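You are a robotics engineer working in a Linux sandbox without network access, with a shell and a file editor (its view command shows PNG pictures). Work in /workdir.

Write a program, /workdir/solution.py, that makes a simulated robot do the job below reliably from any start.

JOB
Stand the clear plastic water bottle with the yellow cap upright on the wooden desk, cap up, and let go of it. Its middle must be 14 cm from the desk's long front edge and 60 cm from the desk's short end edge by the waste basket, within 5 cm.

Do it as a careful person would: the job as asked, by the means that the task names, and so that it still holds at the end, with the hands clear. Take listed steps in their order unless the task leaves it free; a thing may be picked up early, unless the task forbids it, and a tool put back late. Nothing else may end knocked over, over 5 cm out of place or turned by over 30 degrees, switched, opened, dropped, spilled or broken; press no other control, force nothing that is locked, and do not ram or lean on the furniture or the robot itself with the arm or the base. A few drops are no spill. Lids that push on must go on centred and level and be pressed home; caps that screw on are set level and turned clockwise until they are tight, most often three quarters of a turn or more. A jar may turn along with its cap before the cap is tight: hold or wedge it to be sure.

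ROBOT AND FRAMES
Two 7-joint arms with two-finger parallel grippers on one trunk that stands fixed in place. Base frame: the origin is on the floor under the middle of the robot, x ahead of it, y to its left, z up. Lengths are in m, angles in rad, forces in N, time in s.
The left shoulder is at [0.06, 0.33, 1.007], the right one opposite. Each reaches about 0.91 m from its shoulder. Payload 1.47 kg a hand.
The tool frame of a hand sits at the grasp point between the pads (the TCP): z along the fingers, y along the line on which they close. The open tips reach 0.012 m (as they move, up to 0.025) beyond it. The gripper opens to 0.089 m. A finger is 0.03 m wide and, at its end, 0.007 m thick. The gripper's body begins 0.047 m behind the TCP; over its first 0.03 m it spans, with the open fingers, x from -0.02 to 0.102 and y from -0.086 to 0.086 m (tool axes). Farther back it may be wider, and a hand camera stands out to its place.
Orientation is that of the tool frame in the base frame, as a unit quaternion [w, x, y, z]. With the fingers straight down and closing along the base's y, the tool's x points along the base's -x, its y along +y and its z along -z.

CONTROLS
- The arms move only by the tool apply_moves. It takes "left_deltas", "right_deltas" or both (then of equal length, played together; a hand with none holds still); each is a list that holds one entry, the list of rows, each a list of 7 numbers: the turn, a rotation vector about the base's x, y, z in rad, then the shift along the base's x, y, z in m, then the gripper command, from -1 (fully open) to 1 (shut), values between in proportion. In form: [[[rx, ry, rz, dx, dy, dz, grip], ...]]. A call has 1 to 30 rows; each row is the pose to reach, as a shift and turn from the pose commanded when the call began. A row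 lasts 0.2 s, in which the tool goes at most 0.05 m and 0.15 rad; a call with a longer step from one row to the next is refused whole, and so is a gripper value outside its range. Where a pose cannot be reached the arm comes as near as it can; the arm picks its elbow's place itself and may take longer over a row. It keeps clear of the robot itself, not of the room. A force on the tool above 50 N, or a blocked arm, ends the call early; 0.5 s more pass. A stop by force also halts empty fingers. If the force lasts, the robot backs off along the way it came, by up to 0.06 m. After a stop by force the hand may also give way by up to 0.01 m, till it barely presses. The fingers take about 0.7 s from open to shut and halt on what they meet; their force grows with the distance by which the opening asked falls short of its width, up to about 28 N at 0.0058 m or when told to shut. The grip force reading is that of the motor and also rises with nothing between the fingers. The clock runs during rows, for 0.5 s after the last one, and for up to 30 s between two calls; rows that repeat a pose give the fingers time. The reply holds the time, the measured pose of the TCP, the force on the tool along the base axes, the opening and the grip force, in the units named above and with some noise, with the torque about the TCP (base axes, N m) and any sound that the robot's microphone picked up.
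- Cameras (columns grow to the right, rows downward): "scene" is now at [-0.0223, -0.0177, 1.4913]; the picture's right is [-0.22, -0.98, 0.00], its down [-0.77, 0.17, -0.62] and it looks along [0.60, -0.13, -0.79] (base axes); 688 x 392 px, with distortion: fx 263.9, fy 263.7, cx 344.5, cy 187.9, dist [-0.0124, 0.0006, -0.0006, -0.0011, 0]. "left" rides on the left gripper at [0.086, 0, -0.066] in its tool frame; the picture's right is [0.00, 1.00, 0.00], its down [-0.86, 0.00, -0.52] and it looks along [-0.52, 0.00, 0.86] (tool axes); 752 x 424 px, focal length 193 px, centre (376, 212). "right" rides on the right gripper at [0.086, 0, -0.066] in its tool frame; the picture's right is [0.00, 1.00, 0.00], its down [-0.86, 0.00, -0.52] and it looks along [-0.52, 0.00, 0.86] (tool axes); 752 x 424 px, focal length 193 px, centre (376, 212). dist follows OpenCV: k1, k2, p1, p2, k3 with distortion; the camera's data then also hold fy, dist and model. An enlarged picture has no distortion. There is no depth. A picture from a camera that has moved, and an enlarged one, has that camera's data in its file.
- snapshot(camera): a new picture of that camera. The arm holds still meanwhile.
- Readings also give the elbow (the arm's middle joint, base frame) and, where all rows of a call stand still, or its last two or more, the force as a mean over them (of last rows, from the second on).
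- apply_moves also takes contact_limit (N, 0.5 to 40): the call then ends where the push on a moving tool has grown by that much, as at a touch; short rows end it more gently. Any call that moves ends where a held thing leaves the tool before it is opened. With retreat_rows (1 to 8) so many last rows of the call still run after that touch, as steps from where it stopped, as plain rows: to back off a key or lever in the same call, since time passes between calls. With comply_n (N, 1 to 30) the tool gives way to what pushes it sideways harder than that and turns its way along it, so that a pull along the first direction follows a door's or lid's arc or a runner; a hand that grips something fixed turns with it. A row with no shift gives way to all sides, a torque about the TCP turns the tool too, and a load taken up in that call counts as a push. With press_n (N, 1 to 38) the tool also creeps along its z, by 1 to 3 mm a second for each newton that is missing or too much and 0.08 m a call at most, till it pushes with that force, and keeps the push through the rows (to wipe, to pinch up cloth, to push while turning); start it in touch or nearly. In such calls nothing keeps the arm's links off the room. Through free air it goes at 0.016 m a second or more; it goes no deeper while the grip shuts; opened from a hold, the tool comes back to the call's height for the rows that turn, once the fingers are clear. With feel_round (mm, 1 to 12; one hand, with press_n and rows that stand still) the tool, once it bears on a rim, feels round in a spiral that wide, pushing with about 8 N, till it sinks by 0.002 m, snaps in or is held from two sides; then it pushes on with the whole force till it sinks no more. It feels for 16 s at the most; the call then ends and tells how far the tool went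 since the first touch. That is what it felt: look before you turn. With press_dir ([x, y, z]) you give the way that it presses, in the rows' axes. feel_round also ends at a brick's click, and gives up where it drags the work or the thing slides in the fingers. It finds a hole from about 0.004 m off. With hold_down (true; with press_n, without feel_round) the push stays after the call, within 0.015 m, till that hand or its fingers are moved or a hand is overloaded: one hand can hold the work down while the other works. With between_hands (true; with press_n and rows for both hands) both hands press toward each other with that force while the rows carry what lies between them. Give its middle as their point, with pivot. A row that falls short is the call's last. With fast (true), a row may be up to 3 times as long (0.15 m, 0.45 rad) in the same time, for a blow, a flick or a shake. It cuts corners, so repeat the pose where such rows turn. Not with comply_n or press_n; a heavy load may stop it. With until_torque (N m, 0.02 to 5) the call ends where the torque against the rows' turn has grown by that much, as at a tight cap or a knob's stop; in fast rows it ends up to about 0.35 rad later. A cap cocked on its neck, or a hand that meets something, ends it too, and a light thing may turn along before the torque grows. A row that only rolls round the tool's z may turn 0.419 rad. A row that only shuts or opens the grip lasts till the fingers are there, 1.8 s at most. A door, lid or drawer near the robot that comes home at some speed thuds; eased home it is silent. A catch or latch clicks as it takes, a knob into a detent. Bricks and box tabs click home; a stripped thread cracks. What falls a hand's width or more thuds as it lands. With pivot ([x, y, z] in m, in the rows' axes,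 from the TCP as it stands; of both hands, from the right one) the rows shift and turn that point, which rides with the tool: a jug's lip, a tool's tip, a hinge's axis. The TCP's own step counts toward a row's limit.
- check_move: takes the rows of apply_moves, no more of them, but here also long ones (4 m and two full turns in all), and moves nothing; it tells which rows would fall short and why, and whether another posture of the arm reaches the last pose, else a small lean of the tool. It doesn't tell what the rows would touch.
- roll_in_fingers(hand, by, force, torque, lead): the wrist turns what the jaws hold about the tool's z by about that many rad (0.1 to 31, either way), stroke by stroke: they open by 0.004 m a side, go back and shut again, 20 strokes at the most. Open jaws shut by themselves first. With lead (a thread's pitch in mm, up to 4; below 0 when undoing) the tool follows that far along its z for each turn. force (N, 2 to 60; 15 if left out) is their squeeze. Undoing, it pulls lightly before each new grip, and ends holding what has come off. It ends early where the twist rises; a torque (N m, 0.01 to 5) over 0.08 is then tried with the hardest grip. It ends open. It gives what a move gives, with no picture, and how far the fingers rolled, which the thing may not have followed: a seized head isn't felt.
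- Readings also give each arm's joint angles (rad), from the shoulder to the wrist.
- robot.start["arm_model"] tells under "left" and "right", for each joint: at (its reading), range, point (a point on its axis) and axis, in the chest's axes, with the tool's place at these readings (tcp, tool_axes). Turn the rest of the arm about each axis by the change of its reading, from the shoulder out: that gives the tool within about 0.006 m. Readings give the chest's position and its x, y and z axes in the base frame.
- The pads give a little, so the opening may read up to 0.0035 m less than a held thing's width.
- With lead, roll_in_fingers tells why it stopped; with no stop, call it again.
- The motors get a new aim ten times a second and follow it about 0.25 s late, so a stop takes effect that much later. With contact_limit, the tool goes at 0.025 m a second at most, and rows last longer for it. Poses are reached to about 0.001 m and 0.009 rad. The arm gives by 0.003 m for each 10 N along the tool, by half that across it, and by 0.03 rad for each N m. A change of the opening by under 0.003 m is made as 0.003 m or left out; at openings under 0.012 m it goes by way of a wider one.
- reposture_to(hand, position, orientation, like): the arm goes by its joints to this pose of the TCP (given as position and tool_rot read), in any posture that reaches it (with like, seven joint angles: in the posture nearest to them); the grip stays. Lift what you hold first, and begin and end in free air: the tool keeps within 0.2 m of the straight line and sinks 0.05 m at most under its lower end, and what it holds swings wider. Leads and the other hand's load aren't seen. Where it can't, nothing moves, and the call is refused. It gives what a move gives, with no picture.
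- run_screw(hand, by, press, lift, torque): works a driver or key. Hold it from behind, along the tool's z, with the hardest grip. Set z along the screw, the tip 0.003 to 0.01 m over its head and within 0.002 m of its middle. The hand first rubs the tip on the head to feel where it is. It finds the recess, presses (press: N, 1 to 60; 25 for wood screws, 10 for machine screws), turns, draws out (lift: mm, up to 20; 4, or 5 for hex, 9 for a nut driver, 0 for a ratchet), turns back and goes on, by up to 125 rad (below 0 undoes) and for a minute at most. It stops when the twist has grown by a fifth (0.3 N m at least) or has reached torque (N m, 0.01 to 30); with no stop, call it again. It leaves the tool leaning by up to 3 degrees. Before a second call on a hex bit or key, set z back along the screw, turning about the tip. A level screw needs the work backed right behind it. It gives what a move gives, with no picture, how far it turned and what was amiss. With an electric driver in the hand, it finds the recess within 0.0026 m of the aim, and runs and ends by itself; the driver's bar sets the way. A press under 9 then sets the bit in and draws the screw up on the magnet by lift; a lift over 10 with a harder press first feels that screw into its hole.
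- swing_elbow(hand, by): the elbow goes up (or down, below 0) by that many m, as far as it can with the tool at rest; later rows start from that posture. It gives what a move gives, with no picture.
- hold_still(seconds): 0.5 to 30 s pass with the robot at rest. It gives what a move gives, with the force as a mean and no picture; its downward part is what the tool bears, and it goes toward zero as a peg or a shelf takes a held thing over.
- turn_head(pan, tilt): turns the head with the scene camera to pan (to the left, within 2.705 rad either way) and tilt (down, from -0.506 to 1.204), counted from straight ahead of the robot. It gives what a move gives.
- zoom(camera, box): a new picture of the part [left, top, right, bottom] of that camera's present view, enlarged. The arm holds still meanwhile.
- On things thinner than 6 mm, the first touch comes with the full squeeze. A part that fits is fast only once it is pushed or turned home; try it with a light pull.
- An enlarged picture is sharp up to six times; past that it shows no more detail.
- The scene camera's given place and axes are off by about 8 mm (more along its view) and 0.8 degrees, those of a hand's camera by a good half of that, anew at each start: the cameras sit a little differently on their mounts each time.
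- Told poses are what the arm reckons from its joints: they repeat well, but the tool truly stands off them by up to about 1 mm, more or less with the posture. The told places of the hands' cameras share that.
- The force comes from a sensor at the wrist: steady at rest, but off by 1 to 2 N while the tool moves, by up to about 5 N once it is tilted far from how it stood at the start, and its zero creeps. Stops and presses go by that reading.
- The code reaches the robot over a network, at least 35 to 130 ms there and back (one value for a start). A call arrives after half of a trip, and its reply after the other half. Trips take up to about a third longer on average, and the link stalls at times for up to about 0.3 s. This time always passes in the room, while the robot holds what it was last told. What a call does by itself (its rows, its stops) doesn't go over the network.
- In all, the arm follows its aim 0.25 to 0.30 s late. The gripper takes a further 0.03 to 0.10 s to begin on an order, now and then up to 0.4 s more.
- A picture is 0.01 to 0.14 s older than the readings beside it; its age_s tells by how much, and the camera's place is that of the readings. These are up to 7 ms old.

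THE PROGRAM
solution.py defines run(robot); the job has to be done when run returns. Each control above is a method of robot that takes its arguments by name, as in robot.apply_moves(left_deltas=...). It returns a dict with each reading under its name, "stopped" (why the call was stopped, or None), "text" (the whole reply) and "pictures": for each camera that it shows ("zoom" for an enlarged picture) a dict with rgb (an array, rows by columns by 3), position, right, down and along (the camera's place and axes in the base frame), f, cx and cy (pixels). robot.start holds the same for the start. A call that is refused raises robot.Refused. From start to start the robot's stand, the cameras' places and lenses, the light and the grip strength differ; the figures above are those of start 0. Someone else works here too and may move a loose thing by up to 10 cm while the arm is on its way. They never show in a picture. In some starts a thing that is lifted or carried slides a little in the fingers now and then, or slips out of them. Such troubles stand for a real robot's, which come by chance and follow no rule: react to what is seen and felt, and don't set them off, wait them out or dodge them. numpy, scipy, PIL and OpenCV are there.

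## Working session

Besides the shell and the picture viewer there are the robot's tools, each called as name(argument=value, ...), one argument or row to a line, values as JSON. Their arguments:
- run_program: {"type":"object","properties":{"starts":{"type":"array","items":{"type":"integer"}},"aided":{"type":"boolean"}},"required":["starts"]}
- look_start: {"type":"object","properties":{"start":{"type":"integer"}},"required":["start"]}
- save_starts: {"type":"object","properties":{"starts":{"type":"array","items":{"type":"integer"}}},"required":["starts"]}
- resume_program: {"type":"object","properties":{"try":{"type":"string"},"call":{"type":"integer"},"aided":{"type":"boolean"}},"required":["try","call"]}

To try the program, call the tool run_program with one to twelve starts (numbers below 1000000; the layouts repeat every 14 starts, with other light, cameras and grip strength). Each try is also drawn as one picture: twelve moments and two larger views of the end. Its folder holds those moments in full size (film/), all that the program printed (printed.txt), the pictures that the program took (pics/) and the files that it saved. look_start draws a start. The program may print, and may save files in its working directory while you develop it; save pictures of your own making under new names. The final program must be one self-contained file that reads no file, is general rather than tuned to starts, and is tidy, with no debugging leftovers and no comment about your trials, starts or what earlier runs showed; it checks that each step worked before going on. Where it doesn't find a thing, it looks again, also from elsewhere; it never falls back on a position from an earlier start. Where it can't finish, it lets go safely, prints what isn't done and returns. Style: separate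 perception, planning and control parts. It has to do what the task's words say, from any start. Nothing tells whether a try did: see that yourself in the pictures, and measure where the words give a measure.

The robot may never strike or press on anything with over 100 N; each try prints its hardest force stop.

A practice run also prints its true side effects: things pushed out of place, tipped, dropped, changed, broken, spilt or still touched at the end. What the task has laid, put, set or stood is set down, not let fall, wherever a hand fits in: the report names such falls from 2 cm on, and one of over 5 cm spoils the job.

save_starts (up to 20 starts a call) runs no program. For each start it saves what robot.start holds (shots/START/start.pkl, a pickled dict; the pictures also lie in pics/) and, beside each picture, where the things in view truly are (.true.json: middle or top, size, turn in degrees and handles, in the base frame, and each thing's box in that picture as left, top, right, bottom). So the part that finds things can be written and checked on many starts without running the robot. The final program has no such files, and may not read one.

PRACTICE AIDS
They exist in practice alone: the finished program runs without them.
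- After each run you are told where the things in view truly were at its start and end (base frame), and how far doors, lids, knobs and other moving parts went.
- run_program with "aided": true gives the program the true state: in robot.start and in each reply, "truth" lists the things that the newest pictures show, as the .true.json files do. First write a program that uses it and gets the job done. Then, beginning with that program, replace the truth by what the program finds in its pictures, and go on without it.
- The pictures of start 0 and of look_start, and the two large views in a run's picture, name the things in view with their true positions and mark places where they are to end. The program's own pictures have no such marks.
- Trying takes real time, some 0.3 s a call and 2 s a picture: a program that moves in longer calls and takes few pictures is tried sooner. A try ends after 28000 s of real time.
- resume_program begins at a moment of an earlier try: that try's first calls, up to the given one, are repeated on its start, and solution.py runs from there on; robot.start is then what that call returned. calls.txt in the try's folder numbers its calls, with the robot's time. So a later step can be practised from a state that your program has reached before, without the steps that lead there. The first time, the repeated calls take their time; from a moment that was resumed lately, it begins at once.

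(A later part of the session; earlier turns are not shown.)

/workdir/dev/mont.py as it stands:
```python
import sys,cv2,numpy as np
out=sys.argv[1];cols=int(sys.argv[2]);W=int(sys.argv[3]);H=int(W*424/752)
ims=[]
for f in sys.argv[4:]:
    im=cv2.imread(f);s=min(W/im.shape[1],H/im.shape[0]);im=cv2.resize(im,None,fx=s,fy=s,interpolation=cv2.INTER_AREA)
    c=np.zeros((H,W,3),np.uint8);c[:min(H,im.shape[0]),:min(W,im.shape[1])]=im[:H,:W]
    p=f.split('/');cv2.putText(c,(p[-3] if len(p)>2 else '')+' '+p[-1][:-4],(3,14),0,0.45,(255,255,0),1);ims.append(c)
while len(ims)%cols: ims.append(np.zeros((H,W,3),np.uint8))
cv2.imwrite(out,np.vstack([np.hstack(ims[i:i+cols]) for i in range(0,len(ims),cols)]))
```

View /workdir/pics/v.png

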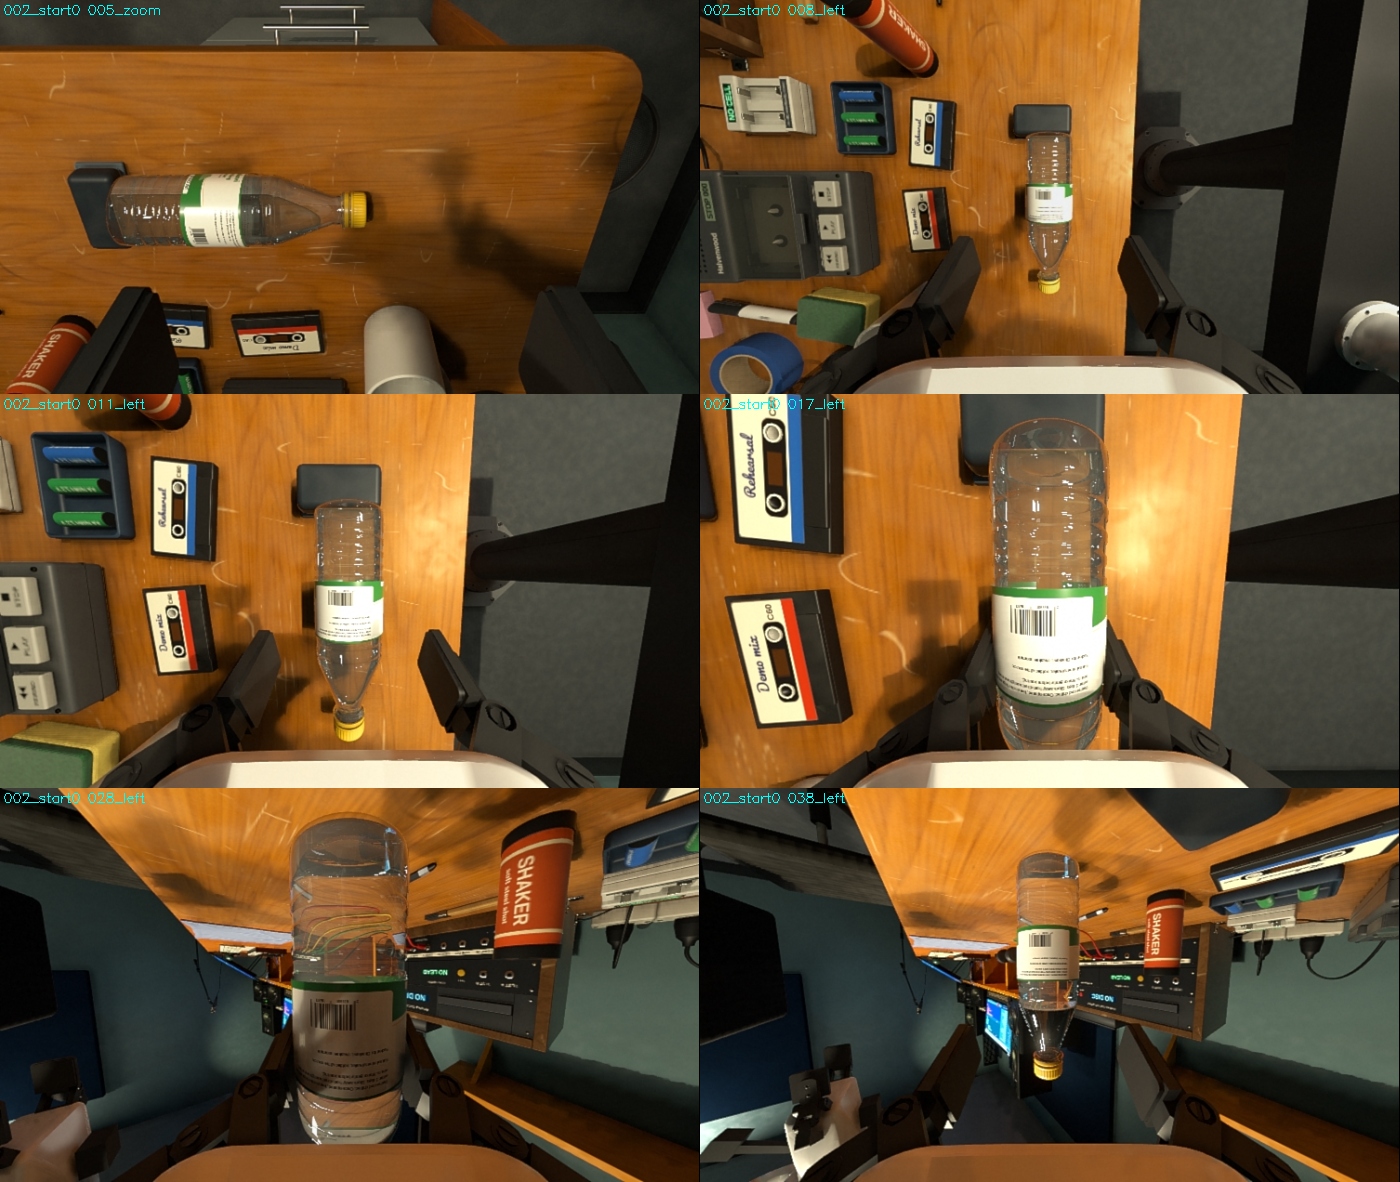

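```bash
cd /workdir; rm pics/v.png; cat > dev/data.py <<'E'
import pickle,glob,json,os,numpy as np,cv2
def load_pic(f):
    p=json.load(open(f[:-4]+'.json'))
    p={k:(np.array(v) if isinstance(v,list) else v) for k,v in p.items()}
    p['rgb']=cv2.imread(f)[:,:,::-1].copy();return p
def entries(d):
    L=pickle.load(open(d+'/log.pkl','rb'));files=sorted(glob.glob(d+'/pics/*.png'));out=[];known={}
    byc={}
    for f in files: byc.setdefault(os.path.basename(f)[4:-4],[]).append(f)
    for e in L:
        T={t['name']:t for t in e['rep'].get('truth') or []};known.update(T)
        for c in e['pics']:
            if not byc.get(c): continue
            out.append(dict(file=byc[c].pop(0),cam=c,tag=e['tag'],pose=e['pose'],truth=T,known=dict(known),rep=e['rep']))
    return out
def axis(e):
    c=np.array(e['known']['water bottle']['centre']);u=np.array(e['known']['lid']['centre'])-c
    return c,u/np.linalg.norm(u)
if __name__=='__main__':
    import sys
    for i,e in enumerate(entries(sys.argv[1])): print(i,e['file'],e['tag'])
E
python3 dev/data.py runs/003_start2 | tail -8; P=runs/003_start4/pics; python3 dev/mont.py pics/v.png 3 520 $P/006_left.png $P/008_left.png $P/011_left.png $P/020_left.png $P/031_left.png $P/032_scene.png $P/034_right.png $(ls runs/003_start2/pics/*_right.png | tail -2); ls -la pics/v.png
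```

```text
13 runs/003_start2/pics/031_left.png carry
14 runs/003_start2/pics/032_scene.png carry
15 runs/003_start2/pics/034_right.png observe
16 runs/003_start2/pics/038_left.png set
17 runs/003_start2/pics/039_right.png set
18 runs/003_start2/pics/043_left.png back
19 runs/003_start2/pics/044_scene.png back
20 runs/003_start2/pics/045_right.png back
-rw-r--r-- 1 agent agent 1935370 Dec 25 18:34 pics/v.png
```

View /workdir/pics/v.png

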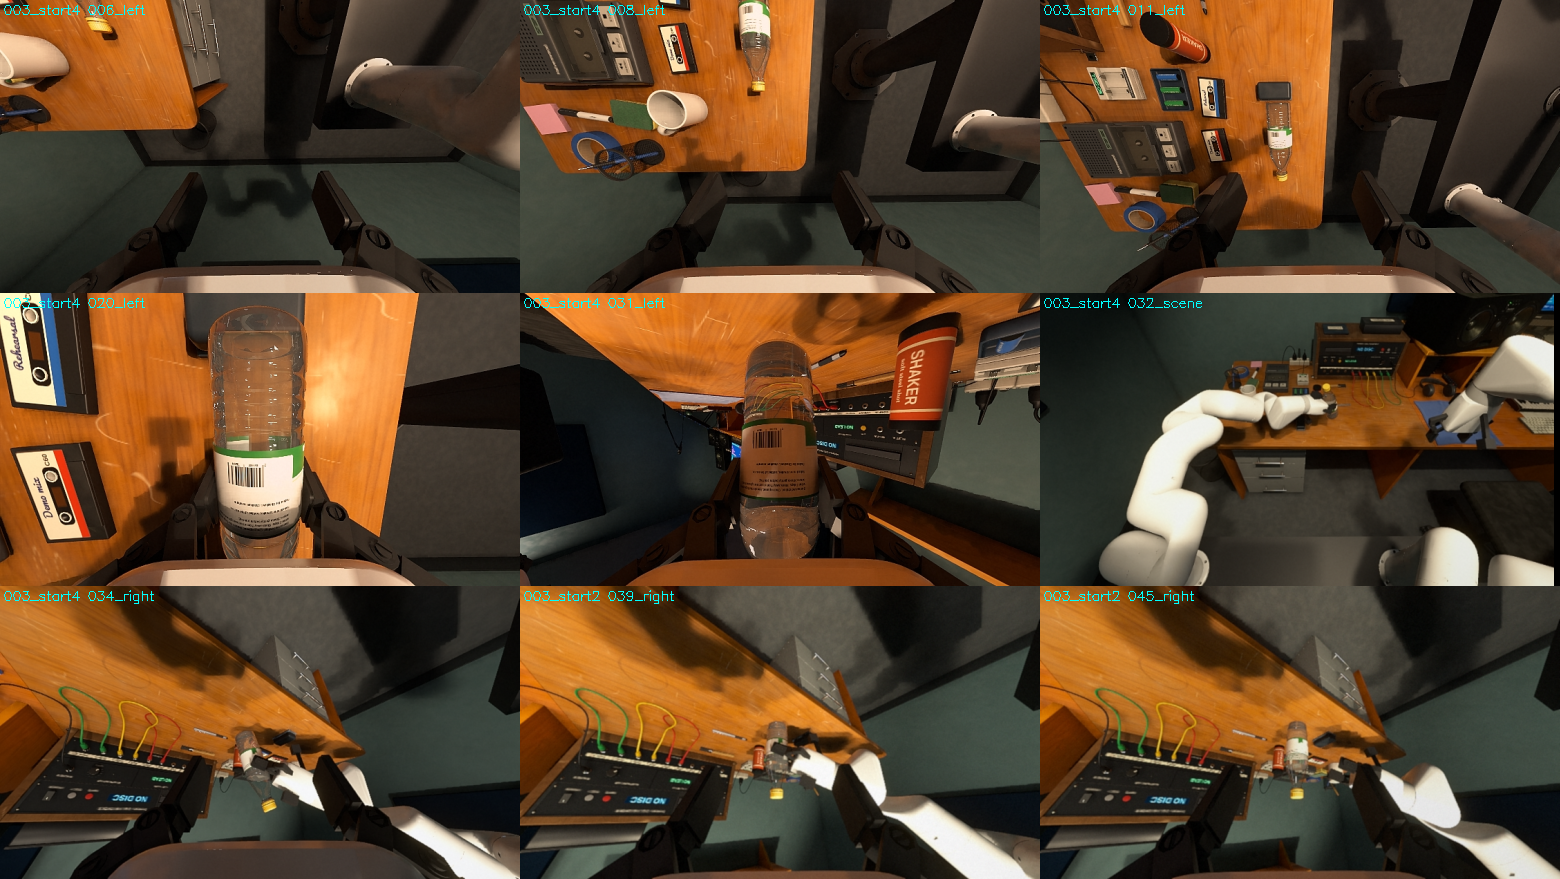

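```bash
cd /workdir/dev; cat > geo.py <<'E'
from data import *
np.set_printoptions(precision=3,suppress=True,linewidth=200)
def proj(p,P):
    d=P-p['position'];z=d@p['along'];return np.stack([p['cx']+p['f']*(d@p['right'])/z,p['cy']+p['f']*(d@p['down'])/z],-1)
rows=[];rows2=[]
for s in range(1,13):
    E=entries(f'../runs/003_start{s}')
    e=[e for e in E if e['tag']=='hover0.07'][0];p=load_pic(e['file']);c,u=axis(e);w=np.cross(u,[0,0,1])
    S,T=np.meshgrid(np.arange(-.01,.23,.0005),np.arange(-.04,.04,.0005))
    rad=np.interp(S,[.14,.19],[.032,.016])
    Hh=np.sqrt(np.clip(rad**2-T**2,0,None))
    P=c+(S[...,None]-.1065)*u+T[...,None]*w+Hh[...,None]*[0,0,1]
    uv=proj(p,P).astype(np.float32);im=cv2.remap(p['rgb'],uv[...,0],uv[...,1],cv2.INTER_LINEAR)
    prof=im[70:90].astype(float).mean(0);g=(prof[:,1]-prof[:,0])/(prof.sum(1)+20)
    gi=np.where(g>.05)[0];wh=np.where((prof.min(1)>.75*prof.min(1).max()))[0]
    yl=np.where((prof[:,1]>.72*prof[:,0])&(prof[:,2]<.5*prof[:,1])&(S[0]>.18))[0]
    def col(s0,s1): return np.median(im[70:90,int((s0+.01)/.0005):int((s1+.01)/.0005)].reshape(-1,3),0).astype(int)
    print(s,'green',S[0,gi[[0,-1]]] if len(gi) else None,'white',S[0,wh[[0,-1]]],'yellow',S[0,yl[[0,-1]]] if len(yl) else None,'label',col(.1,.11),'cap',np.median(im[70:90,yl].reshape(-1,3),0),'grn',prof[g.argmax()].astype(int),'desk',np.median(im[:10].reshape(-1,3),0))
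    for k in range(0,23): cv2.line(im,(int((k*.01+.01)/.0005),0),(int((k*.01+.01)/.0005),12 if k%5==0 else 5),(0,255,255))
    rows.append(im)
cv2.imwrite('../pics/v.png',np.vstack([np.hstack(rows[i:i+3]) for i in range(0,12,3)])[:,:,::-1])
E
python3 geo.py
```

```text
1 green [0.064 0.067] white [0.067 0.11 ] yellow [0.196 0.215] label [247 242 232] cap [252.  228.5 100. ] grn [117 181  97] desk [226. 144.  55.]
2 green [0.062 0.113] white [0.066 0.111] yellow [0.199 0.217] label [255 254 252] cap [218.  179.5  81. ] grn [116 201  95] desk [254. 175.  77.]
3 green [0.066 0.119] white [0.07  0.117] yellow [0.208 0.227] label [255 255 251] cap [252. 243. 108.] grn [110 187  91] desk [235. 150.  58.]
4 green [0.06 0.11] white [0.064 0.109] yellow [0.197 0.213] label [229 213 194] cap [226. 186.  74.] grn [ 99 146  67] desk [200. 112.  38.]
5 green [0.063 0.066] white [0.066 0.113] yellow [0.204 0.224] label [239 228 213] cap [243. 216.  95.] grn [114 172  88] desk [215. 131.  46.]
6 green [0.061 0.108] white [0.064 0.107] yellow [0.188 0.207] label [192 192 172] cap [216. 176.  46.] grn [ 85 140  69] desk [165. 102.  36.]
7 green [0.062 0.11 ] white [0.066 0.23 ] yellow [0.191 0.208] label [221 219 198] cap [212.5 164.5  32. ] grn [ 66 125  54] desk [187. 117.  52.]
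8 green [0.061 0.112] white [0.065 0.11 ] yellow [0.198 0.217] label [235 239 230] cap [185.5 151.5  59. ] grn [110 182  89] desk [221. 143.  54.]
9 green [0.061 0.109] white [0.065 0.23 ] yellow [0.191 0.21 ] label [237 241 231] cap [245. 219.  84.] grn [100 169  80] desk [215. 139.  51.]
10 green [-0.002  0.119] white [0.044 0.116] yellow [0.207 0.23 ] label [181 209 219] cap [158. 117.  47.] grn [ 93 167  95] desk [168. 124.  51.]
11 green [0.061 0.107] white [0.065 0.23 ] yellow [0.184 0.192] label [202 221 202] cap [190.5 169.   71.5] grn [118 192 109] desk [228. 150.  64.]
12 green [0.062 0.064] white [0.065 0.23 ] yellow [0.183 0.192] label [204 201 184] cap [192.5 164.5  71. ] grn [118 167  92] desk [211. 129.  50.]
```

View /workdir/pics/v.png

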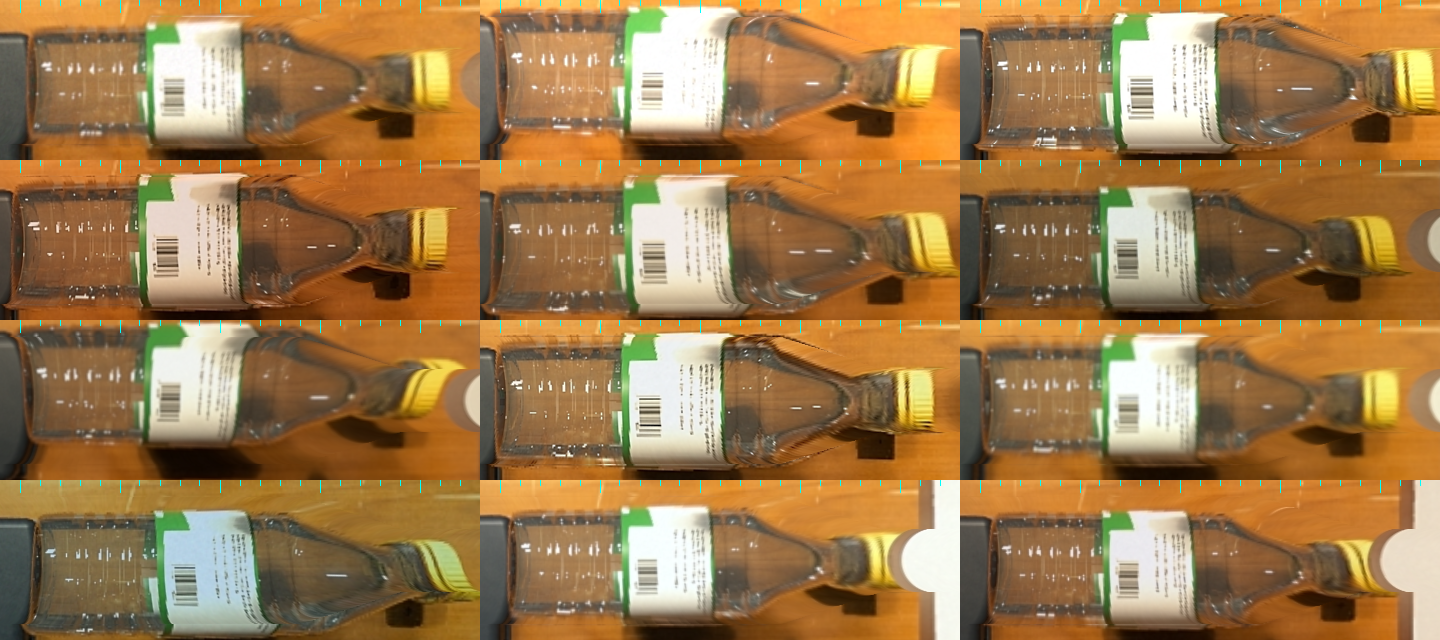

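```bash
cd /workdir/dev; cat > p0.py <<'E'
from data import *
def ramp(x,lo,hi): return np.clip((x-lo)/(hi-lo),0,1)
def maps(rgb):
    im=cv2.GaussianBlur(rgb.astype(np.float32),(0,0),.7)+6
    r,g,b=im[...,0],im[...,1],im[...,2]
    gr,bg=np.log(g/r),np.log(b/g)
    wood=(gr>-.8)&(gr<-.2)&(bg<-.5)&(r>60)&(r<250)
    wood&=r>=np.median(r[wood])*.9
    r0=np.median(r[wood]);a=gr-np.median(gr[wood]);c=bg-np.median(bg[wood])
    yellow=ramp(a,.11,.21)*ramp(a,.62,.5)*ramp(c,.5,.3)*ramp(g/r0,.3,.45)
    white=ramp(c,.3,.55)*ramp(im.min(2)/r0,.38,.55)
    green=ramp(a,.55,.7)*ramp(bg,-.08,-.2)*ramp(g/r0,.15,.3)
    wd=ramp(a,.3,.2)*ramp(c,.55,.4)
    return yellow,white,green,wd,(r0,np.median(gr[wood]),np.median(bg[wood]))
if __name__=='__main__':
    rows=[]
    for s in (2,10,6,7):
        E=entries(f'../runs/003_start{s}');row=[];row2=[]
        for tag,cam,k,box in(('survey','left',-1,(150,0,530,380)),('hover0.15','left',0,(186,0,566,380)),('set','right',0,(276,160,476,360)),('back','left',0,(186,0,566,380))):
            e=[e for e in E if e['tag']==tag and e['cam']==cam][k];p=load_pic(e['file']);y,w,g,wd,ref=maps(p['rgb']);print(s,tag,np.round(ref,2))
            v=np.dstack([np.maximum(y,w),np.maximum(np.maximum(y,w),g),w])*255;v[...,0]=np.maximum(v[...,0],wd*90)
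            for im in(p['rgb'],v.astype(np.uint8)): row.append(cv2.resize(im[box[1]:box[3],box[0]:box[2]],(200,200),interpolation=cv2.INTER_AREA))
        rows.append(np.hstack(row))
    cv2.imwrite('../pics/v.png',np.vstack(rows)[:,:,::-1])
E
python3 p0.py | paste - - - -
```

```text
2 survey [200.44  -0.53  -0.97]	2 hover0.15 [211.29  -0.53  -0.99]	2 set [213.9   -0.5   -1.08]	2 back [220.81  -0.52  -0.88]
10 survey [184.67  -0.33  -0.93]	10 hover0.15 [170.87  -0.33  -0.92]	10 set [214.3   -0.5   -1.11]	10 back [172.69  -0.32  -0.94]
6 survey [167.84  -0.48  -1.04]	6 hover0.15 [167.47  -0.47  -1.  ]	6 set [200.44  -0.49  -1.1 ]	6 back [171.62  -0.48  -1.03]
7 survey [209.77  -0.51  -1.02]	7 hover0.15 [187.38  -0.5   -0.99]	7 set [167.86  -0.53  -1.09]	7 back [193.93  -0.5   -1.  ]
```

View /workdir/pics/v.png

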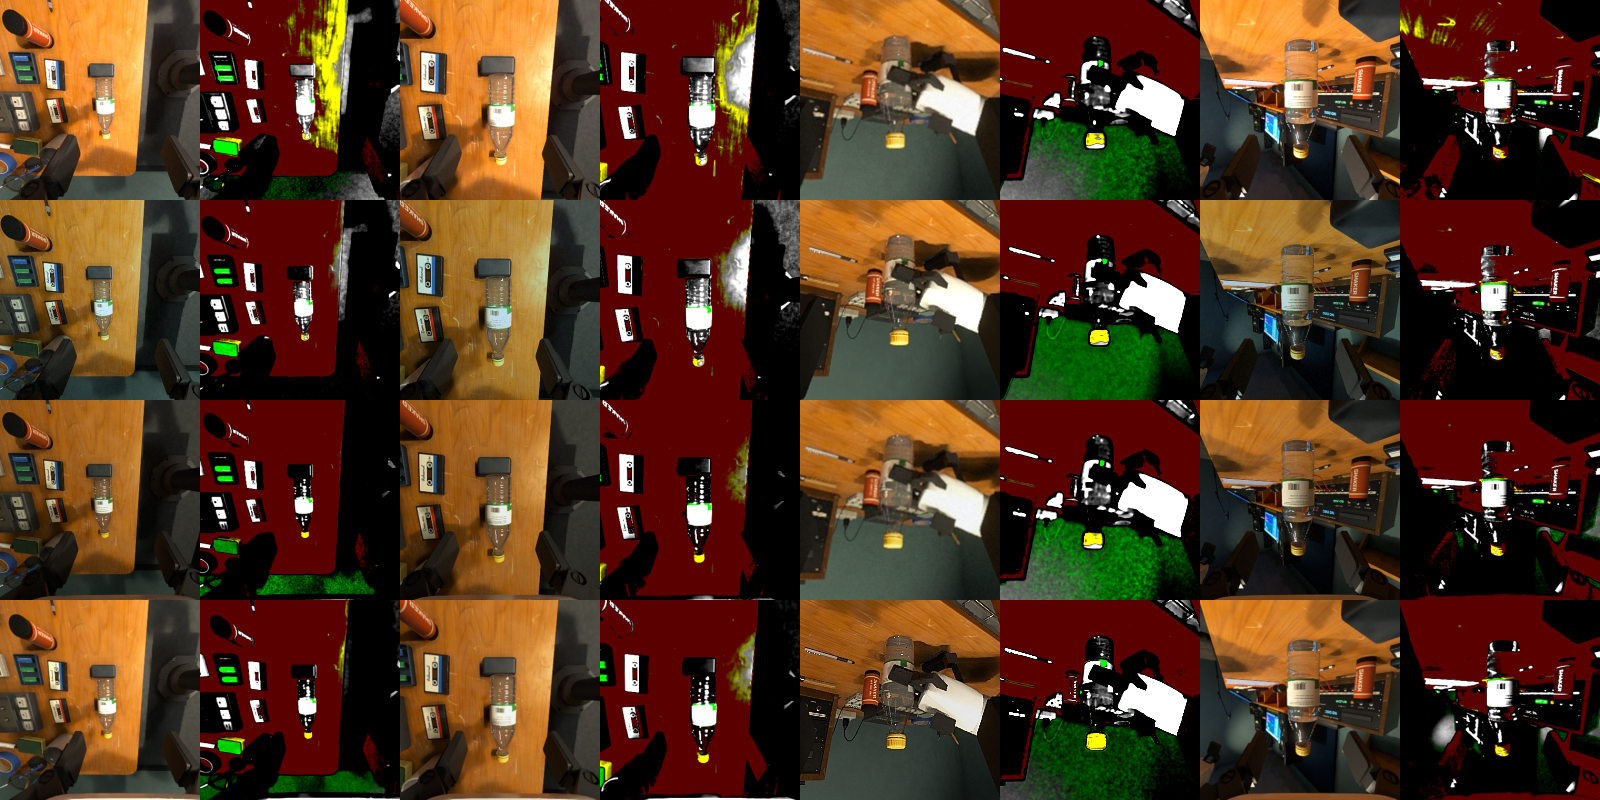

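```bash
cd /workdir/dev; cat > trk.py <<'E'
from data import *
import time
np.set_printoptions(precision=3,suppress=True,linewidth=200)
def proj(p,P):
    d=P-p['position'];z=d@p['along'];return np.stack([p['cx']-.5+p['f']*(d@p['right'])/z,p['cy']-.5+p['f']*(d@p['down'])/z],-1).astype(np.float32)
R0=.031;STEP=.0008
def unwrap(img,p,pose,al,d,s,ph):
    pt,R=pose
    u=R@np.array([-np.cos(al),0,-np.sin(al)]);n=R@np.array([np.sin(al),0,-np.cos(al)]);y=R[:,1]
    P=pt-n*d+s[:,None,None]*u+R0*(np.cos(ph)[None,:,None]*n+np.sin(ph)[None,:,None]*y)
    uv=proj(p,P);t=cv2.remap(img,uv[...,0],uv[...,1],cv2.INTER_LINEAR,borderMode=cv2.BORDER_REPLICATE)
    t=cv2.GaussianBlur(t,(0,0),.8)-cv2.GaussianBlur(t,(0,0),3.)
    return t/np.sqrt(cv2.GaussianBlur(t*t,(0,0),5)+.02**2)
def logim(p): return np.log(p['rgb'][...,0].astype(np.float32)+8)
def truthrel(e):
    c,u=axis(e);pt,R=e['pose']['left'];u=R.T@u;c=R.T@(c-pt);al=np.arctan2(-u[2],-u[0])
    n=np.array([np.sin(al),0,-np.cos(al)]);return al,-c@n,.1065-c@u
for s in range(1,13):
    if s==11: continue
    E=[e for e in entries(f'../runs/003_start{s}') if e['cam']=='left' and e['tag'] in('grip','lift','carry','set')]
    e=E[0];p=load_pic(e['file']);al0,d0,sg0=truthrel(e)
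    ss=np.arange(.064,.114,STEP)-sg0;ph=np.arange(-.8,.8,STEP/R0)
    T=unwrap(logim(p),p,e['pose']['left'],al0,d0,np.arange(ss[0]-10*STEP,ss[-1]+10.5*STEP,STEP),ph)[10:-10]
    S=np.arange(-45,len(ss)+25)*STEP+ss[0];PH=np.arange(-14,len(ph)+14)*STEP/R0+ph[0]
    for e in E[2:]:
        p=load_pic(e['file']);img=logim(p);t0=time.time()
        def ev(al,d):
            m=cv2.matchTemplate(unwrap(img,p,e['pose']['left'],al,d,S,PH),T,cv2.TM_CCOEFF_NORMED);_,v,_,loc=cv2.minMaxLoc(m);return v,al,d,sg0-(loc[1]-45)*STEP,(loc[0]-14)*STEP/R0
        best=max(ev(al,d) for al in al0+np.radians(np.arange(-35,36,5)) for d in d0+np.arange(-.009,.025,.003))
        for k in(.5,.25,.125):
            b=best;best=max(ev(b[1]+i*np.radians(5)*k,b[2]+j*.003*k) for i in range(-2,3) for j in range(-2,3))
        al,d,sg=truthrel(e)
        print(s,e['tag'],'ncc %.2f al %.1f/%.1f d %.1f/%.1f s %.1f/%.1f spin %.0f t %.1f'%(best[0],np.degrees(best[1]),np.degrees(al),best[2]*1e3,d*1e3,best[3]*1e3,sg*1e3,np.degrees(best[4]),time.time()-t0))
E
python3 trk.py
```

```text
1 lift ncc 0.89 al 22.3/21.5 d 5.1/4.4 s 98.8/99.9 spin 0 t 0.4
1 carry ncc 0.62 al 23.6/21.5 d 4.3/5.2 s 99.6/98.9 spin -1 t 0.3
1 set ncc 0.63 al 22.9/21.6 d 4.3/5.8 s 99.6/98.7 spin 0 t 0.3
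2 lift ncc 0.82 al 23.9/21.8 d 6.7/5.2 s 97.5/99.4 spin -1 t 0.3
2 carry ncc 0.67 al 20.1/21.1 d 5.2/4.7 s 100.7/100.3 spin -1 t 0.3
2 set ncc 0.69 al 21.4/21.8 d 5.2/4.7 s 99.9/100.1 spin -1 t 0.3
3 lift ncc 0.89 al 20.8/21.8 d 2.8/4.3 s 100.2/99.1 spin 0 t 0.3
3 carry ncc 0.79 al 22.6/21.7 d 5.1/4.3 s 98.6/98.8 spin 1 t 0.3
3 set ncc 0.77 al 21.4/21.7 d 3.9/3.5 s 99.4/97.9 spin 1 t 0.4
4 lift ncc 0.90 al 19.0/18.6 d 9.5/9.4 s 97.6/98.5 spin 0 t 0.3
4 carry ncc 0.72 al 42.2/41.9 d 11.0/9.0 s 113.6/112.4 spin -3 t 0.3
4 set ncc 0.70 al 44.7/42.4 d 9.9/9.4 s 112.8/113.1 spin -3 t 0.3
5 lift ncc 0.95 al 22.2/21.4 d 6.8/5.7 s 98.8/99.7 spin -1 t 0.3
5 carry ncc 0.81 al 22.8/21.8 d 7.6/6.9 s 98.0/99.1 spin 0 t 0.3
5 set ncc 0.83 al 20.9/21.9 d 6.1/7.1 s 99.6/98.3 spin 1 t 0.3
6 lift ncc 0.81 al 20.0/19.4 d 7.1/6.8 s 97.9/98.2 spin 0 t 0.3
6 carry ncc 0.52 al 20.7/19.4 d 6.7/6.8 s 97.1/97.5 spin -3 t 0.3
6 set ncc 0.51 al 20.0/19.8 d 6.4/7.5 s 97.9/98.5 spin -3 t 0.3
7 lift ncc 0.86 al 21.0/19.9 d 4.8/3.4 s 97.7/99.7 spin 0 t 0.3
7 carry ncc 0.55 al 22.2/20.2 d 3.6/3.8 s 98.5/99.8 spin 3 t 0.3
7 set ncc 0.55 al 20.4/19.9 d 2.9/3.8 s 100.1/99.3 spin 3 t 0.3
8 lift ncc 0.95 al 21.1/21.5 d 5.5/6.4 s 99.4/99.5 spin 0 t 0.3
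8 carry ncc 0.76 al 21.1/21.6 d 6.3/6.5 s 99.4/98.1 spin 1 t 0.3
8 set ncc 0.81 al 21.8/21.9 d 6.3/6.9 s 98.6/97.8 spin 0 t 0.3
9 lift ncc 0.82 al 21.7/21.5 d 4.4/4.8 s 98.6/98.7 spin 0 t 0.3
9 carry ncc 0.55 al 21.7/21.1 d 4.4/3.9 s 98.6/98.8 spin 0 t 0.3
9 set ncc 0.54 al 22.9/21.5 d 4.8/4.1 s 97.8/98.9 spin 0 t 0.3
10 lift ncc 0.88 al 21.8/21.8 d 5.7/5.7 s 99.2/99.5 spin 0 t 0.3
10 carry ncc 0.65 al 23.1/21.4 d 6.4/4.8 s 98.4/99.5 spin 1 t 0.3
10 set ncc 0.68 al 21.2/21.3 d 4.9/5.0 s 100.0/99.1 spin 3 t 0.3
12 lift ncc 0.86 al 21.7/21.5 d 5.9/5.5 s 98.5/98.7 spin 0 t 0.3
12 carry ncc 0.57 al 26.7/26.0 d 5.5/7.0 s 102.5/102.8 spin -1 t 0.3
12 set ncc 0.55 al 26.7/27.4 d 3.6/5.8 s 108.9/110.0 spin -3 t 0.3
```

```bash
cd /workdir/dev; cat > part1.py <<'E'
"""Stand the water bottle upright on the desk, 14 cm from its front edge and 60 cm from its end.

A hand camera measures the desk's edges and finds the bottle by its yellow cap and its label.
The hand takes the bottle round the label, turns it upright, carries it low to the goal and sets it
down by touch. The label's print is followed all the while, so that a slide in the fingers is made
up for; a bottle that is lost, or that does not end standing on the goal, is sought and taken anew.
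"""
from dataclasses import dataclass, replace

import cv2
import numpy as np
from scipy.ndimage import maximum_filter, uniform_filter1d
from scipy.spatial.transform import Rotation

# The goal, from the desk's front edge and from its end by the waste basket (the left end).
GOAL_FROM_FRONT = 0.14
GOAL_FROM_END = 0.60
GOAL_MARGIN = 0.04

# The bottle; heights count from its base.
BOTTLE_RADIUS = 0.032
BOTTLE_HEIGHT = 0.216
LABEL_RADIUS = 0.031
LABEL_BOTTOM, LABEL_TOP = 0.063, 0.114
CAP_RADIUS = 0.016
CAP_MIDDLE, CAP_LENGTH = 0.207, 0.018

UP = np.array([0.0, 0.0, 1.0])


def unit(vector):
    return vector / np.linalg.norm(vector, axis=-1, keepdims=True)


def level(angle):
    """The level direction(s) at this heading."""
    return np.stack([np.cos(angle), np.sin(angle), np.zeros_like(angle)], axis=-1)


def heading(vector):
    return float(np.arctan2(vector[1], vector[0]))


def turn(rotation_vector):
    return cv2.Rodrigues(np.asarray(rotation_vector, float))[0]


def turn_between(start, end):
    """The rotation vector, in base axes, that takes one orientation to another."""
    return Rotation.from_matrix(end @ start.T).as_rotvec()


def ramp(value, zero, one):
    return np.clip((value - zero) / (one - zero), 0.0, 1.0)


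@dataclass(frozen=True)
class Pose:
    """The TCP's place, and the tool's axes as columns."""
    place: np.ndarray
    axes: np.ndarray

    def shifted(self, shift):
        return Pose(self.place + shift, self.axes)

    def backed(self, distance):
        return self.shifted(-distance * self.axes[:, 2])


@dataclass(frozen=True)
class Desk:
    """The front corner of the desk's top at the basket end, and the way in from the front edge."""
    corner: np.ndarray
    inward: np.ndarray

    @property
    def height(self):
        return self.corner[2]

    @property
    def along(self):
        return np.cross(self.inward, UP)

    def point(self, from_end, from_front, above=0.0):
        return (self.corner + np.multiply.outer(from_end, self.along)
                + np.multiply.outer(from_front, self.inward) + above * UP)

    def measure(self, point):
        """How far points lie from the end, from the front edge and above the top."""
        offset = point - self.corner
        return offset @ self.along, offset @ self.inward, offset @ UP


@dataclass(frozen=True)
class Bottle:
    """The middle of the bottle's base, and the direction from there to its cap."""
    base: np.ndarray
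    axis: np.ndarray

    def at(self, height):
        return self.base + height * self.axis

    @property
    def middle(self):
        return self.at(BOTTLE_HEIGHT / 2)

    @property
    def tilt(self):
        return float(np.arccos(np.clip(self.axis[2], -1.0, 1.0)))

    @property
    def stands(self):
        return self.tilt < np.radians(30)

    def distance_to(self, other):
        return max(np.linalg.norm(self.at(h) - other.at(h)) for h in (LABEL_BOTTOM, CAP_MIDDLE))


@dataclass(frozen=True)
class Grip:
    """How the bottle sits between the pads."""
    camera_side: int  # 1 with the hand's camera toward the base, -1 toward the cap
    lean: float       # of the hand toward the cap, from square to the bottle
    height: float     # of the TCP along the bottle
    offset: float     # of the TCP from the bottle's axis, toward the hand

    def directions(self):
        """The bottle's axis, and the direction square to it toward the hand, in tool axes."""
        cos, sin = np.cos(self.lean), np.sin(self.lean)
        return (np.array([-self.camera_side * cos, 0.0, -sin]),
                np.array([self.camera_side * sin, 0.0, -cos]))

    def bottle(self, pose):
        axis, outward = (pose.axes @ direction for direction in self.directions())
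        return Bottle(pose.place - self.offset * outward - self.height * axis, axis)

    def pose(self, bottle, outward):
        """The tool's pose with this grip on the bottle, the hand being on its `outward` side."""
        local_axis, local_outward = self.directions()
        local = np.column_stack([local_axis, local_outward, np.cross(local_axis, local_outward)])
        world = np.column_stack([bottle.axis, outward, np.cross(bottle.axis, outward)])
        return Pose(bottle.at(self.height) + self.offset * outward, world @ local.T)


# --------------------------------------------------------------------------------------------------
# Perception
# --------------------------------------------------------------------------------------------------

class View:
    """A picture with its camera's geometry and maps of the colours that matter."""

    def __init__(self, picture):
        self.place = np.asarray(picture["position"], float)
        self.axes = np.column_stack([picture[name] for name in ("right", "down", "along")])
        self.focal = np.array([picture["f"], picture.get("fy", picture["f"])])
        self.centre = np.array([picture["cx"], picture["cy"]]) - 0.5
        self.rgb = np.ascontiguousarray(picture["rgb"], dtype=np.uint8)
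        if picture.get("dist") is not None:
            matrix = np.diag([*self.focal, 1.0])
            matrix[:2, 2] = self.centre
            self.rgb = cv2.undistort(self.rgb, matrix, np.asarray(picture["dist"], float))
        self._map_colours()

    def _map_colours(self):
        """Colours are judged against the wood in the same picture, which takes out the light's cast."""
        smooth = cv2.GaussianBlur(self.rgb.astype(np.float32), (0, 0), 0.8) + 6
        red, green, blue = cv2.split(smooth)
        greenness, blueness = np.log(green / red), np.log(blue / green)
        wood = (greenness > -0.8) & (greenness < -0.2) & (blueness < -0.5) & (red > 50) & (red < 255)
        reference = np.array([200.0, 122.0, 46.0])
        if wood.mean() > 0.01:
            reference = np.median(smooth[wood & (red >= 0.9 * np.median(red[wood]))], axis=0)
        red0, green0, blue0 = map(float, reference)
        greenness -= np.log(green0 / red0)
        blueness -= np.log(blue0 / green0)
        past_orange = (green - blue) - (green0 - blue0) / (red0 - blue0) * (red - blue)

        self.wood = ramp(greenness, 0.32, 0.22) * ramp(blueness, 0.55, 0.4)
        self.yellow = (ramp(past_orange / (red + 30), 0.02, 0.15) * ramp(greenness, 0.65, 0.52)
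                       * ramp(blueness, 0.7, 0.5) * ramp(green / red0, 0.2, 0.4))
        self.green = (ramp(greenness, 0.52, 0.7) * ramp(np.log(green / blue), 0.1, 0.25)
                      * ramp(green / red0, 0.15, 0.3))
        white = ramp(blueness, 0.25, 0.5) * ramp(smooth.min(axis=2) / red0, 0.3, 0.75)
        self.label = np.maximum(white, self.green)

    def pixels(self, points):
        local = (points - self.place) @ self.axes
        pixels = local[..., :2] / np.maximum(local[..., 2:], 1e-3) * self.focal + self.centre
        return np.clip(pixels, -1e4, 1e4).astype(np.float32)

    def rays(self, pixels):
        flat = (pixels - self.centre) / self.focal
        return np.concatenate([flat, np.ones_like(flat[..., :1])], axis=-1) @ self.axes.T

    def shows(self, points):
        pixels = self.pixels(points)
        return np.all((pixels >= 0) & (pixels <= np.array(self.rgb.shape[1::-1]) - 1), axis=-1)

    def sample(self, image, points):
        """The image's values where a two-dimensional array of points appears in it."""
        return cv2.remap(image.astype(np.float32, copy=False), self.pixels(points), None,
                         cv2.INTER_LINEAR, borderMode=cv2.BORDER_REPLICATE)


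def wood_outline(view):
    """Short stretches of the outline of the wood, as rays through their ends, wood on their left."""
    mask = cv2.morphologyEx((view.wood > 0.5).astype(np.uint8), cv2.MORPH_OPEN, np.ones((3, 3)))
    contours, _ = cv2.findContours(mask, cv2.RETR_EXTERNAL, cv2.CHAIN_APPROX_NONE)
    size = np.array(mask.shape[::-1])
    stretches = [np.zeros((0, 2, 2))]
    for contour in contours:
        if cv2.contourArea(contour) > 0.004 * mask.size:
            points = uniform_filter1d(contour[:, 0].astype(float), 7, axis=0, mode="wrap")[::3]
            stretches.append(np.stack([points, np.roll(points, -1, axis=0)], axis=1))
    stretches = np.concatenate(stretches)
    rays = unit(view.rays(stretches[np.all((stretches > 3) & (stretches < size - 4), axis=(1, 2))]))
    return rays[np.all(rays[..., 2] < -0.4, axis=1)]


def edge_support(middles, steps, normal, offsets):
    """For each offset along `normal`: the length of outline there that has wood on the normal's side."""
    lengths = steps @ np.cross(normal, UP)
    straight = lengths > 0.93 * np.linalg.norm(steps, axis=1)
    votes, _ = np.histogram(middles[straight] @ normal, offsets, weights=lengths[straight])
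    return np.convolve(votes, [0.3, 0.7, 1.0, 0.7, 0.3], mode="same")


def measure_desk(views):
    """The desk's front edge, left end and height: where the views' outlines fall on the same lines."""
    outlines = [wood_outline(view) for view in views]
    rays = np.concatenate(outlines)
    origins = np.concatenate([np.tile(view.place, (len(outline), 2, 1))
                              for view, outline in zip(views, outlines)])
    offsets = np.arange(-1.5, 1.5, 0.002)
    bins = offsets[:-1] + 0.001

    def best_at(height, headings):
        ends = origins + rays * (height - origins[..., 2:]) / rays[..., 2:]
        middles, steps = ends.mean(axis=1), ends[:, 1] - ends[:, 0]
        fronts = [edge_support(middles, steps, level(angle), offsets) for angle in headings]
        best = int(np.argmax([support.max() for support in fronts]))
        inward = level(headings[best])
        along = np.cross(inward, UP)
        front = bins[fronts[best].argmax()]
        on_front = (np.abs(middles @ inward - front) < 0.006) & (steps @ along > 0)
        if not on_front.any():
            return 0.0, 0.0, None
        on_top = middles @ inward > front
        end = edge_support(middles[on_top], steps[on_top], along, offsets)
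        end[np.abs(bins - (middles[on_front] @ along).min() + 0.03) > 0.1] = 0.0
        desk = Desk(front * inward + bins[end.argmax()] * along + height * UP, inward)
        return fronts[best].max() / np.ptp(middles[on_front] @ along + [[0], [0.3]]), end.max(), desk

    def strength(result):
        return result[0] * result[1]

    highest = min(view.place[2] for view in views) - 0.1
    rough = max((best_at(height, np.radians(np.arange(-30, 30.1, 1.0)))
                 for height in np.arange(0.55, highest, 0.01)), key=strength)
    if rough[2] is None:
        return None
    headings = heading(rough[2].inward) + np.radians(np.arange(-1.5, 1.51, 0.25))
    front, end, desk = max((best_at(rough[2].height + step, headings)
                            for step in np.arange(-0.012, 0.0121, 0.002)), key=strength)
    return desk if front > 0.3 and end > 0.06 else None


def label_points(view, bases, axes, heights, spans):
    """Points on the side of each label that faces the camera; spans past +-1 lie beside it."""
    toward = view.place - bases
    toward -= np.sum(toward * axes, axis=1, keepdims=True) * axes
    distance = np.maximum(np.linalg.norm(toward, axis=1, keepdims=True), 1.1 * LABEL_RADIUS)
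    toward = toward / distance
    angle = spans * np.arcsin(LABEL_RADIUS / distance)
    inside = np.maximum(LABEL_RADIUS ** 2 - (distance * np.sin(angle)) ** 2, 0.0)
    reach = distance * np.cos(angle) - np.sqrt(inside)
    return (bases[:, None] + heights[:, None] * axes[:, None]
            + (distance - reach * np.cos(angle))[..., None] * toward[:, None]
            + (reach * np.sin(angle))[..., None] * np.cross(axes, toward)[:, None])


def cap_points(view, bases, axes, lengths, spans):
    """Points over each cap as the camera sees it; lengths and spans past +-1 lie beside it."""
    middles = bases + CAP_MIDDLE * axes
    sight = unit(middles - view.place)
    across = unit(np.cross(axes, sight) + 1e-9)
    cos = np.abs(np.sum(sight * axes, axis=1, keepdims=True))
    half_length = CAP_LENGTH / 2 * np.sqrt(np.maximum(1 - cos ** 2, 0.0)) + CAP_RADIUS * cos
    return (middles[:, None] + (lengths * half_length)[..., None] * np.cross(sight, across)[:, None]
            + (CAP_RADIUS * spans)[:, None] * across[:, None])


def bottle_evidence(view, bases, axes):
    """For each pose: how the cap and the label stand out from their surroundings, and the green."""
    rows, spans = (grid.ravel() for grid in np.meshgrid(*[np.arange(-11.5, 12) / 8] * 2))
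    on_label = np.maximum(np.abs(rows), np.abs(spans)) < 1
    heights = (LABEL_BOTTOM + LABEL_TOP) / 2 + rows * (LABEL_TOP - LABEL_BOTTOM) / 2
    points = label_points(view, bases, axes, heights, spans)
    label = view.sample(view.label, points)
    label = label[:, on_label].mean(axis=1) - label[:, ~on_label].mean(axis=1)
    green = view.sample(view.green, points[:, (rows < -0.5) & (np.abs(spans) < 1)]).mean(axis=1)
    label *= view.shows(points[:, on_label]).mean(axis=1)

    rows, spans = (grid.ravel() for grid in np.meshgrid(*[np.arange(-7.5, 8) / 4.5] * 2))
    on_cap = np.abs(rows) ** 3 + np.abs(spans) ** 3 < 1
    points = cap_points(view, bases, axes, rows, spans)
    cap = view.sample(view.yellow, points)
    cap = cap[:, on_cap].mean(axis=1) - cap[:, ~on_cap].mean(axis=1)
    cap *= view.shows(points[:, on_cap]).mean(axis=1)
    return cap, label, green


def bottle_score(view, bases, axes):
    cap, label, green = bottle_evidence(view, bases, axes)
    return np.sqrt(np.maximum(cap, 0) * np.maximum(label, 0)) * (0.6 + 0.4 * ramp(green, 0.0, 0.02))


def yellow_spots(view, desk, above, count=6):
    """The places, at this height over the desk, of the most cap-like yellow spots in the view."""
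    from_end, from_front = np.meshgrid(np.arange(-0.05, 1.3, 0.003), np.arange(-0.1, 0.6, 0.003))
    points = desk.point(from_end, from_front, above)
    yellow = view.sample(view.yellow, points) * view.shows(points)
    contrast = cv2.blur(yellow, (7, 7)) - cv2.blur(yellow, (21, 21))
    peaks = (contrast == maximum_filter(contrast, 11)) & (contrast > 0.12)
    return points[peaks][np.argsort(-contrast[peaks])[:count]]


def refine_bottle(view, guess):
    """The best fitting pose near a guess, and its score. A lying bottle may turn; none tilts."""
    pivot = (LABEL_TOP + CAP_MIDDLE) / 2
    random = np.random.default_rng(0)
    mean, spread = np.zeros(4), np.diag([0.008, 0.008, 0.008, 0.08]) ** 2

    def poses(changes):
        axes = Rotation.from_rotvec(changes[:, 3:] * UP).apply(guess.axis)
        return guess.at(pivot) + changes[:, :3] - pivot * axes, axes

    for _ in range(10):
        changes = random.multivariate_normal(mean, spread, 150)
        scores = bottle_score(view, *poses(changes)) - 0.05 * (changes[:, 2] / 0.02) ** 2
        best = changes[np.argsort(-scores)[:20]]
        mean, spread = best.mean(axis=0), 0.7 * np.cov(best.T) + 0.3 * spread
    bases, axes = poses(mean[None])
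    return float(bottle_score(view, bases, axes)[0]), Bottle(bases[0], axes[0])


def find_bottle(view, desk, expected=None):
    """The bottle, lying or standing on the desk, or None where the view does not show it."""
    guesses = []
    directions = level(np.radians(np.arange(0.0, 360.0, 5.0)))
    for above, axes in ((BOTTLE_RADIUS, directions), (CAP_MIDDLE, UP[None])):
        for cap in yellow_spots(view, desk, above):
            bases = cap - CAP_MIDDLE * axes
            scores = bottle_score(view, bases, axes)
            guesses.append((scores.max(), Bottle(bases[scores.argmax()], axes[scores.argmax()])))
    guesses = [guess for _, guess in sorted(guesses, key=lambda pair: -pair[0])[:3]]
    if expected is not None:
        guesses.append(expected)
    score, bottle = max((refine_bottle(view, guess) for guess in guesses),
                        key=lambda pair: pair[0], default=(0.0, None))
    find_bottle.score = score
    return bottle if score > 0.4 else None
E
cat > t1.py <<'E'
from data import *
from part1 import *
import time,sys
np.set_printoptions(precision=1,suppress=True,linewidth=200)
for s in range(1,13):
    E=entries(f'../runs/003_start{s}');top=np.array(E[0]['known']['side desk front']['top']);corner=top+[-.14,.58,0]
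    out=[]
    for es in (E[:3],[e for e in E if e['tag']=='survey' and e['cam']=='left'][1:]):
        t=time.time();d=measure_desk([View(load_pic(e['file'])) for e in es])
        out.append(None if d is None else ((d.corner-corner)*1e3,round(np.degrees(heading(d.inward)),1),round(time.time()-t,1)))
    print(s,out)
E
python3 t1.py
```

```text
1 [(array([ 23.,  37., -58.]), np.float64(0.0), 0.6), (array([-0.9,  1.8,  2. ]), np.float64(0.5), 0.5)]
2 [(array([ 113.,  163., -206.]), np.float64(0.0), 0.5), (array([-5.3, -4.2,  0. ]), np.float64(0.5), 0.5)]
3 [(array([  0.9,  27.2, -24. ]), np.float64(0.2), 0.5), (array([-3. ,  3.2,  6. ]), np.float64(0.2), 0.5)]
4 [(array([-19.2, -37.3,  10. ]), np.float64(-0.2), 0.6), (array([-2.9, -2.2, -6. ]), np.float64(0.5), 0.5)]
5 [(array([ -3.,  29., -16.]), np.float64(0.0), 0.5), (array([-1.2, -2.6,  8. ]), np.float64(0.2), 0.5)]
6 [(array([  1.1,  14.5, -28. ]), np.float64(-0.8), 0.5), (array([ -1. ,  -0.8, -10. ]), np.float64(0.2), 0.4)]
7 [(array([  3. ,  14.6, -18. ]), np.float64(-0.2), 0.5), (array([-7., -1., -6.]), np.float64(0.0), 0.5)]
8 [(array([-33.3, -14.2,  16. ]), np.float64(0.8), 0.6), (array([-1.3, -8.2,  6. ]), np.float64(0.5), 0.4)]
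9 [(array([-11.1, -11.1,  14. ]), np.float64(-0.2), 0.5), (array([ -7. ,   1.2, -10. ]), np.float64(0.2), 0.4)]
10 [(array([ -44.5, -102.8,   60. ]), np.float64(0.2), 0.5), (array([ 3. ,  9.4, -6. ]), np.float64(0.2), 0.4)]
11 [(array([  7.2,  -1.4, -36. ]), np.float64(-0.2), 0.4), (array([ -1.4,   1.8, -12. ]), np.float64(0.5), 0.5)]
12 [(array([  59.3,   64.3, -120. ]), np.float64(-0.2), 0.6), (array([ -1.,   7., -20.]), np.float64(0.0), 0.6)]
```

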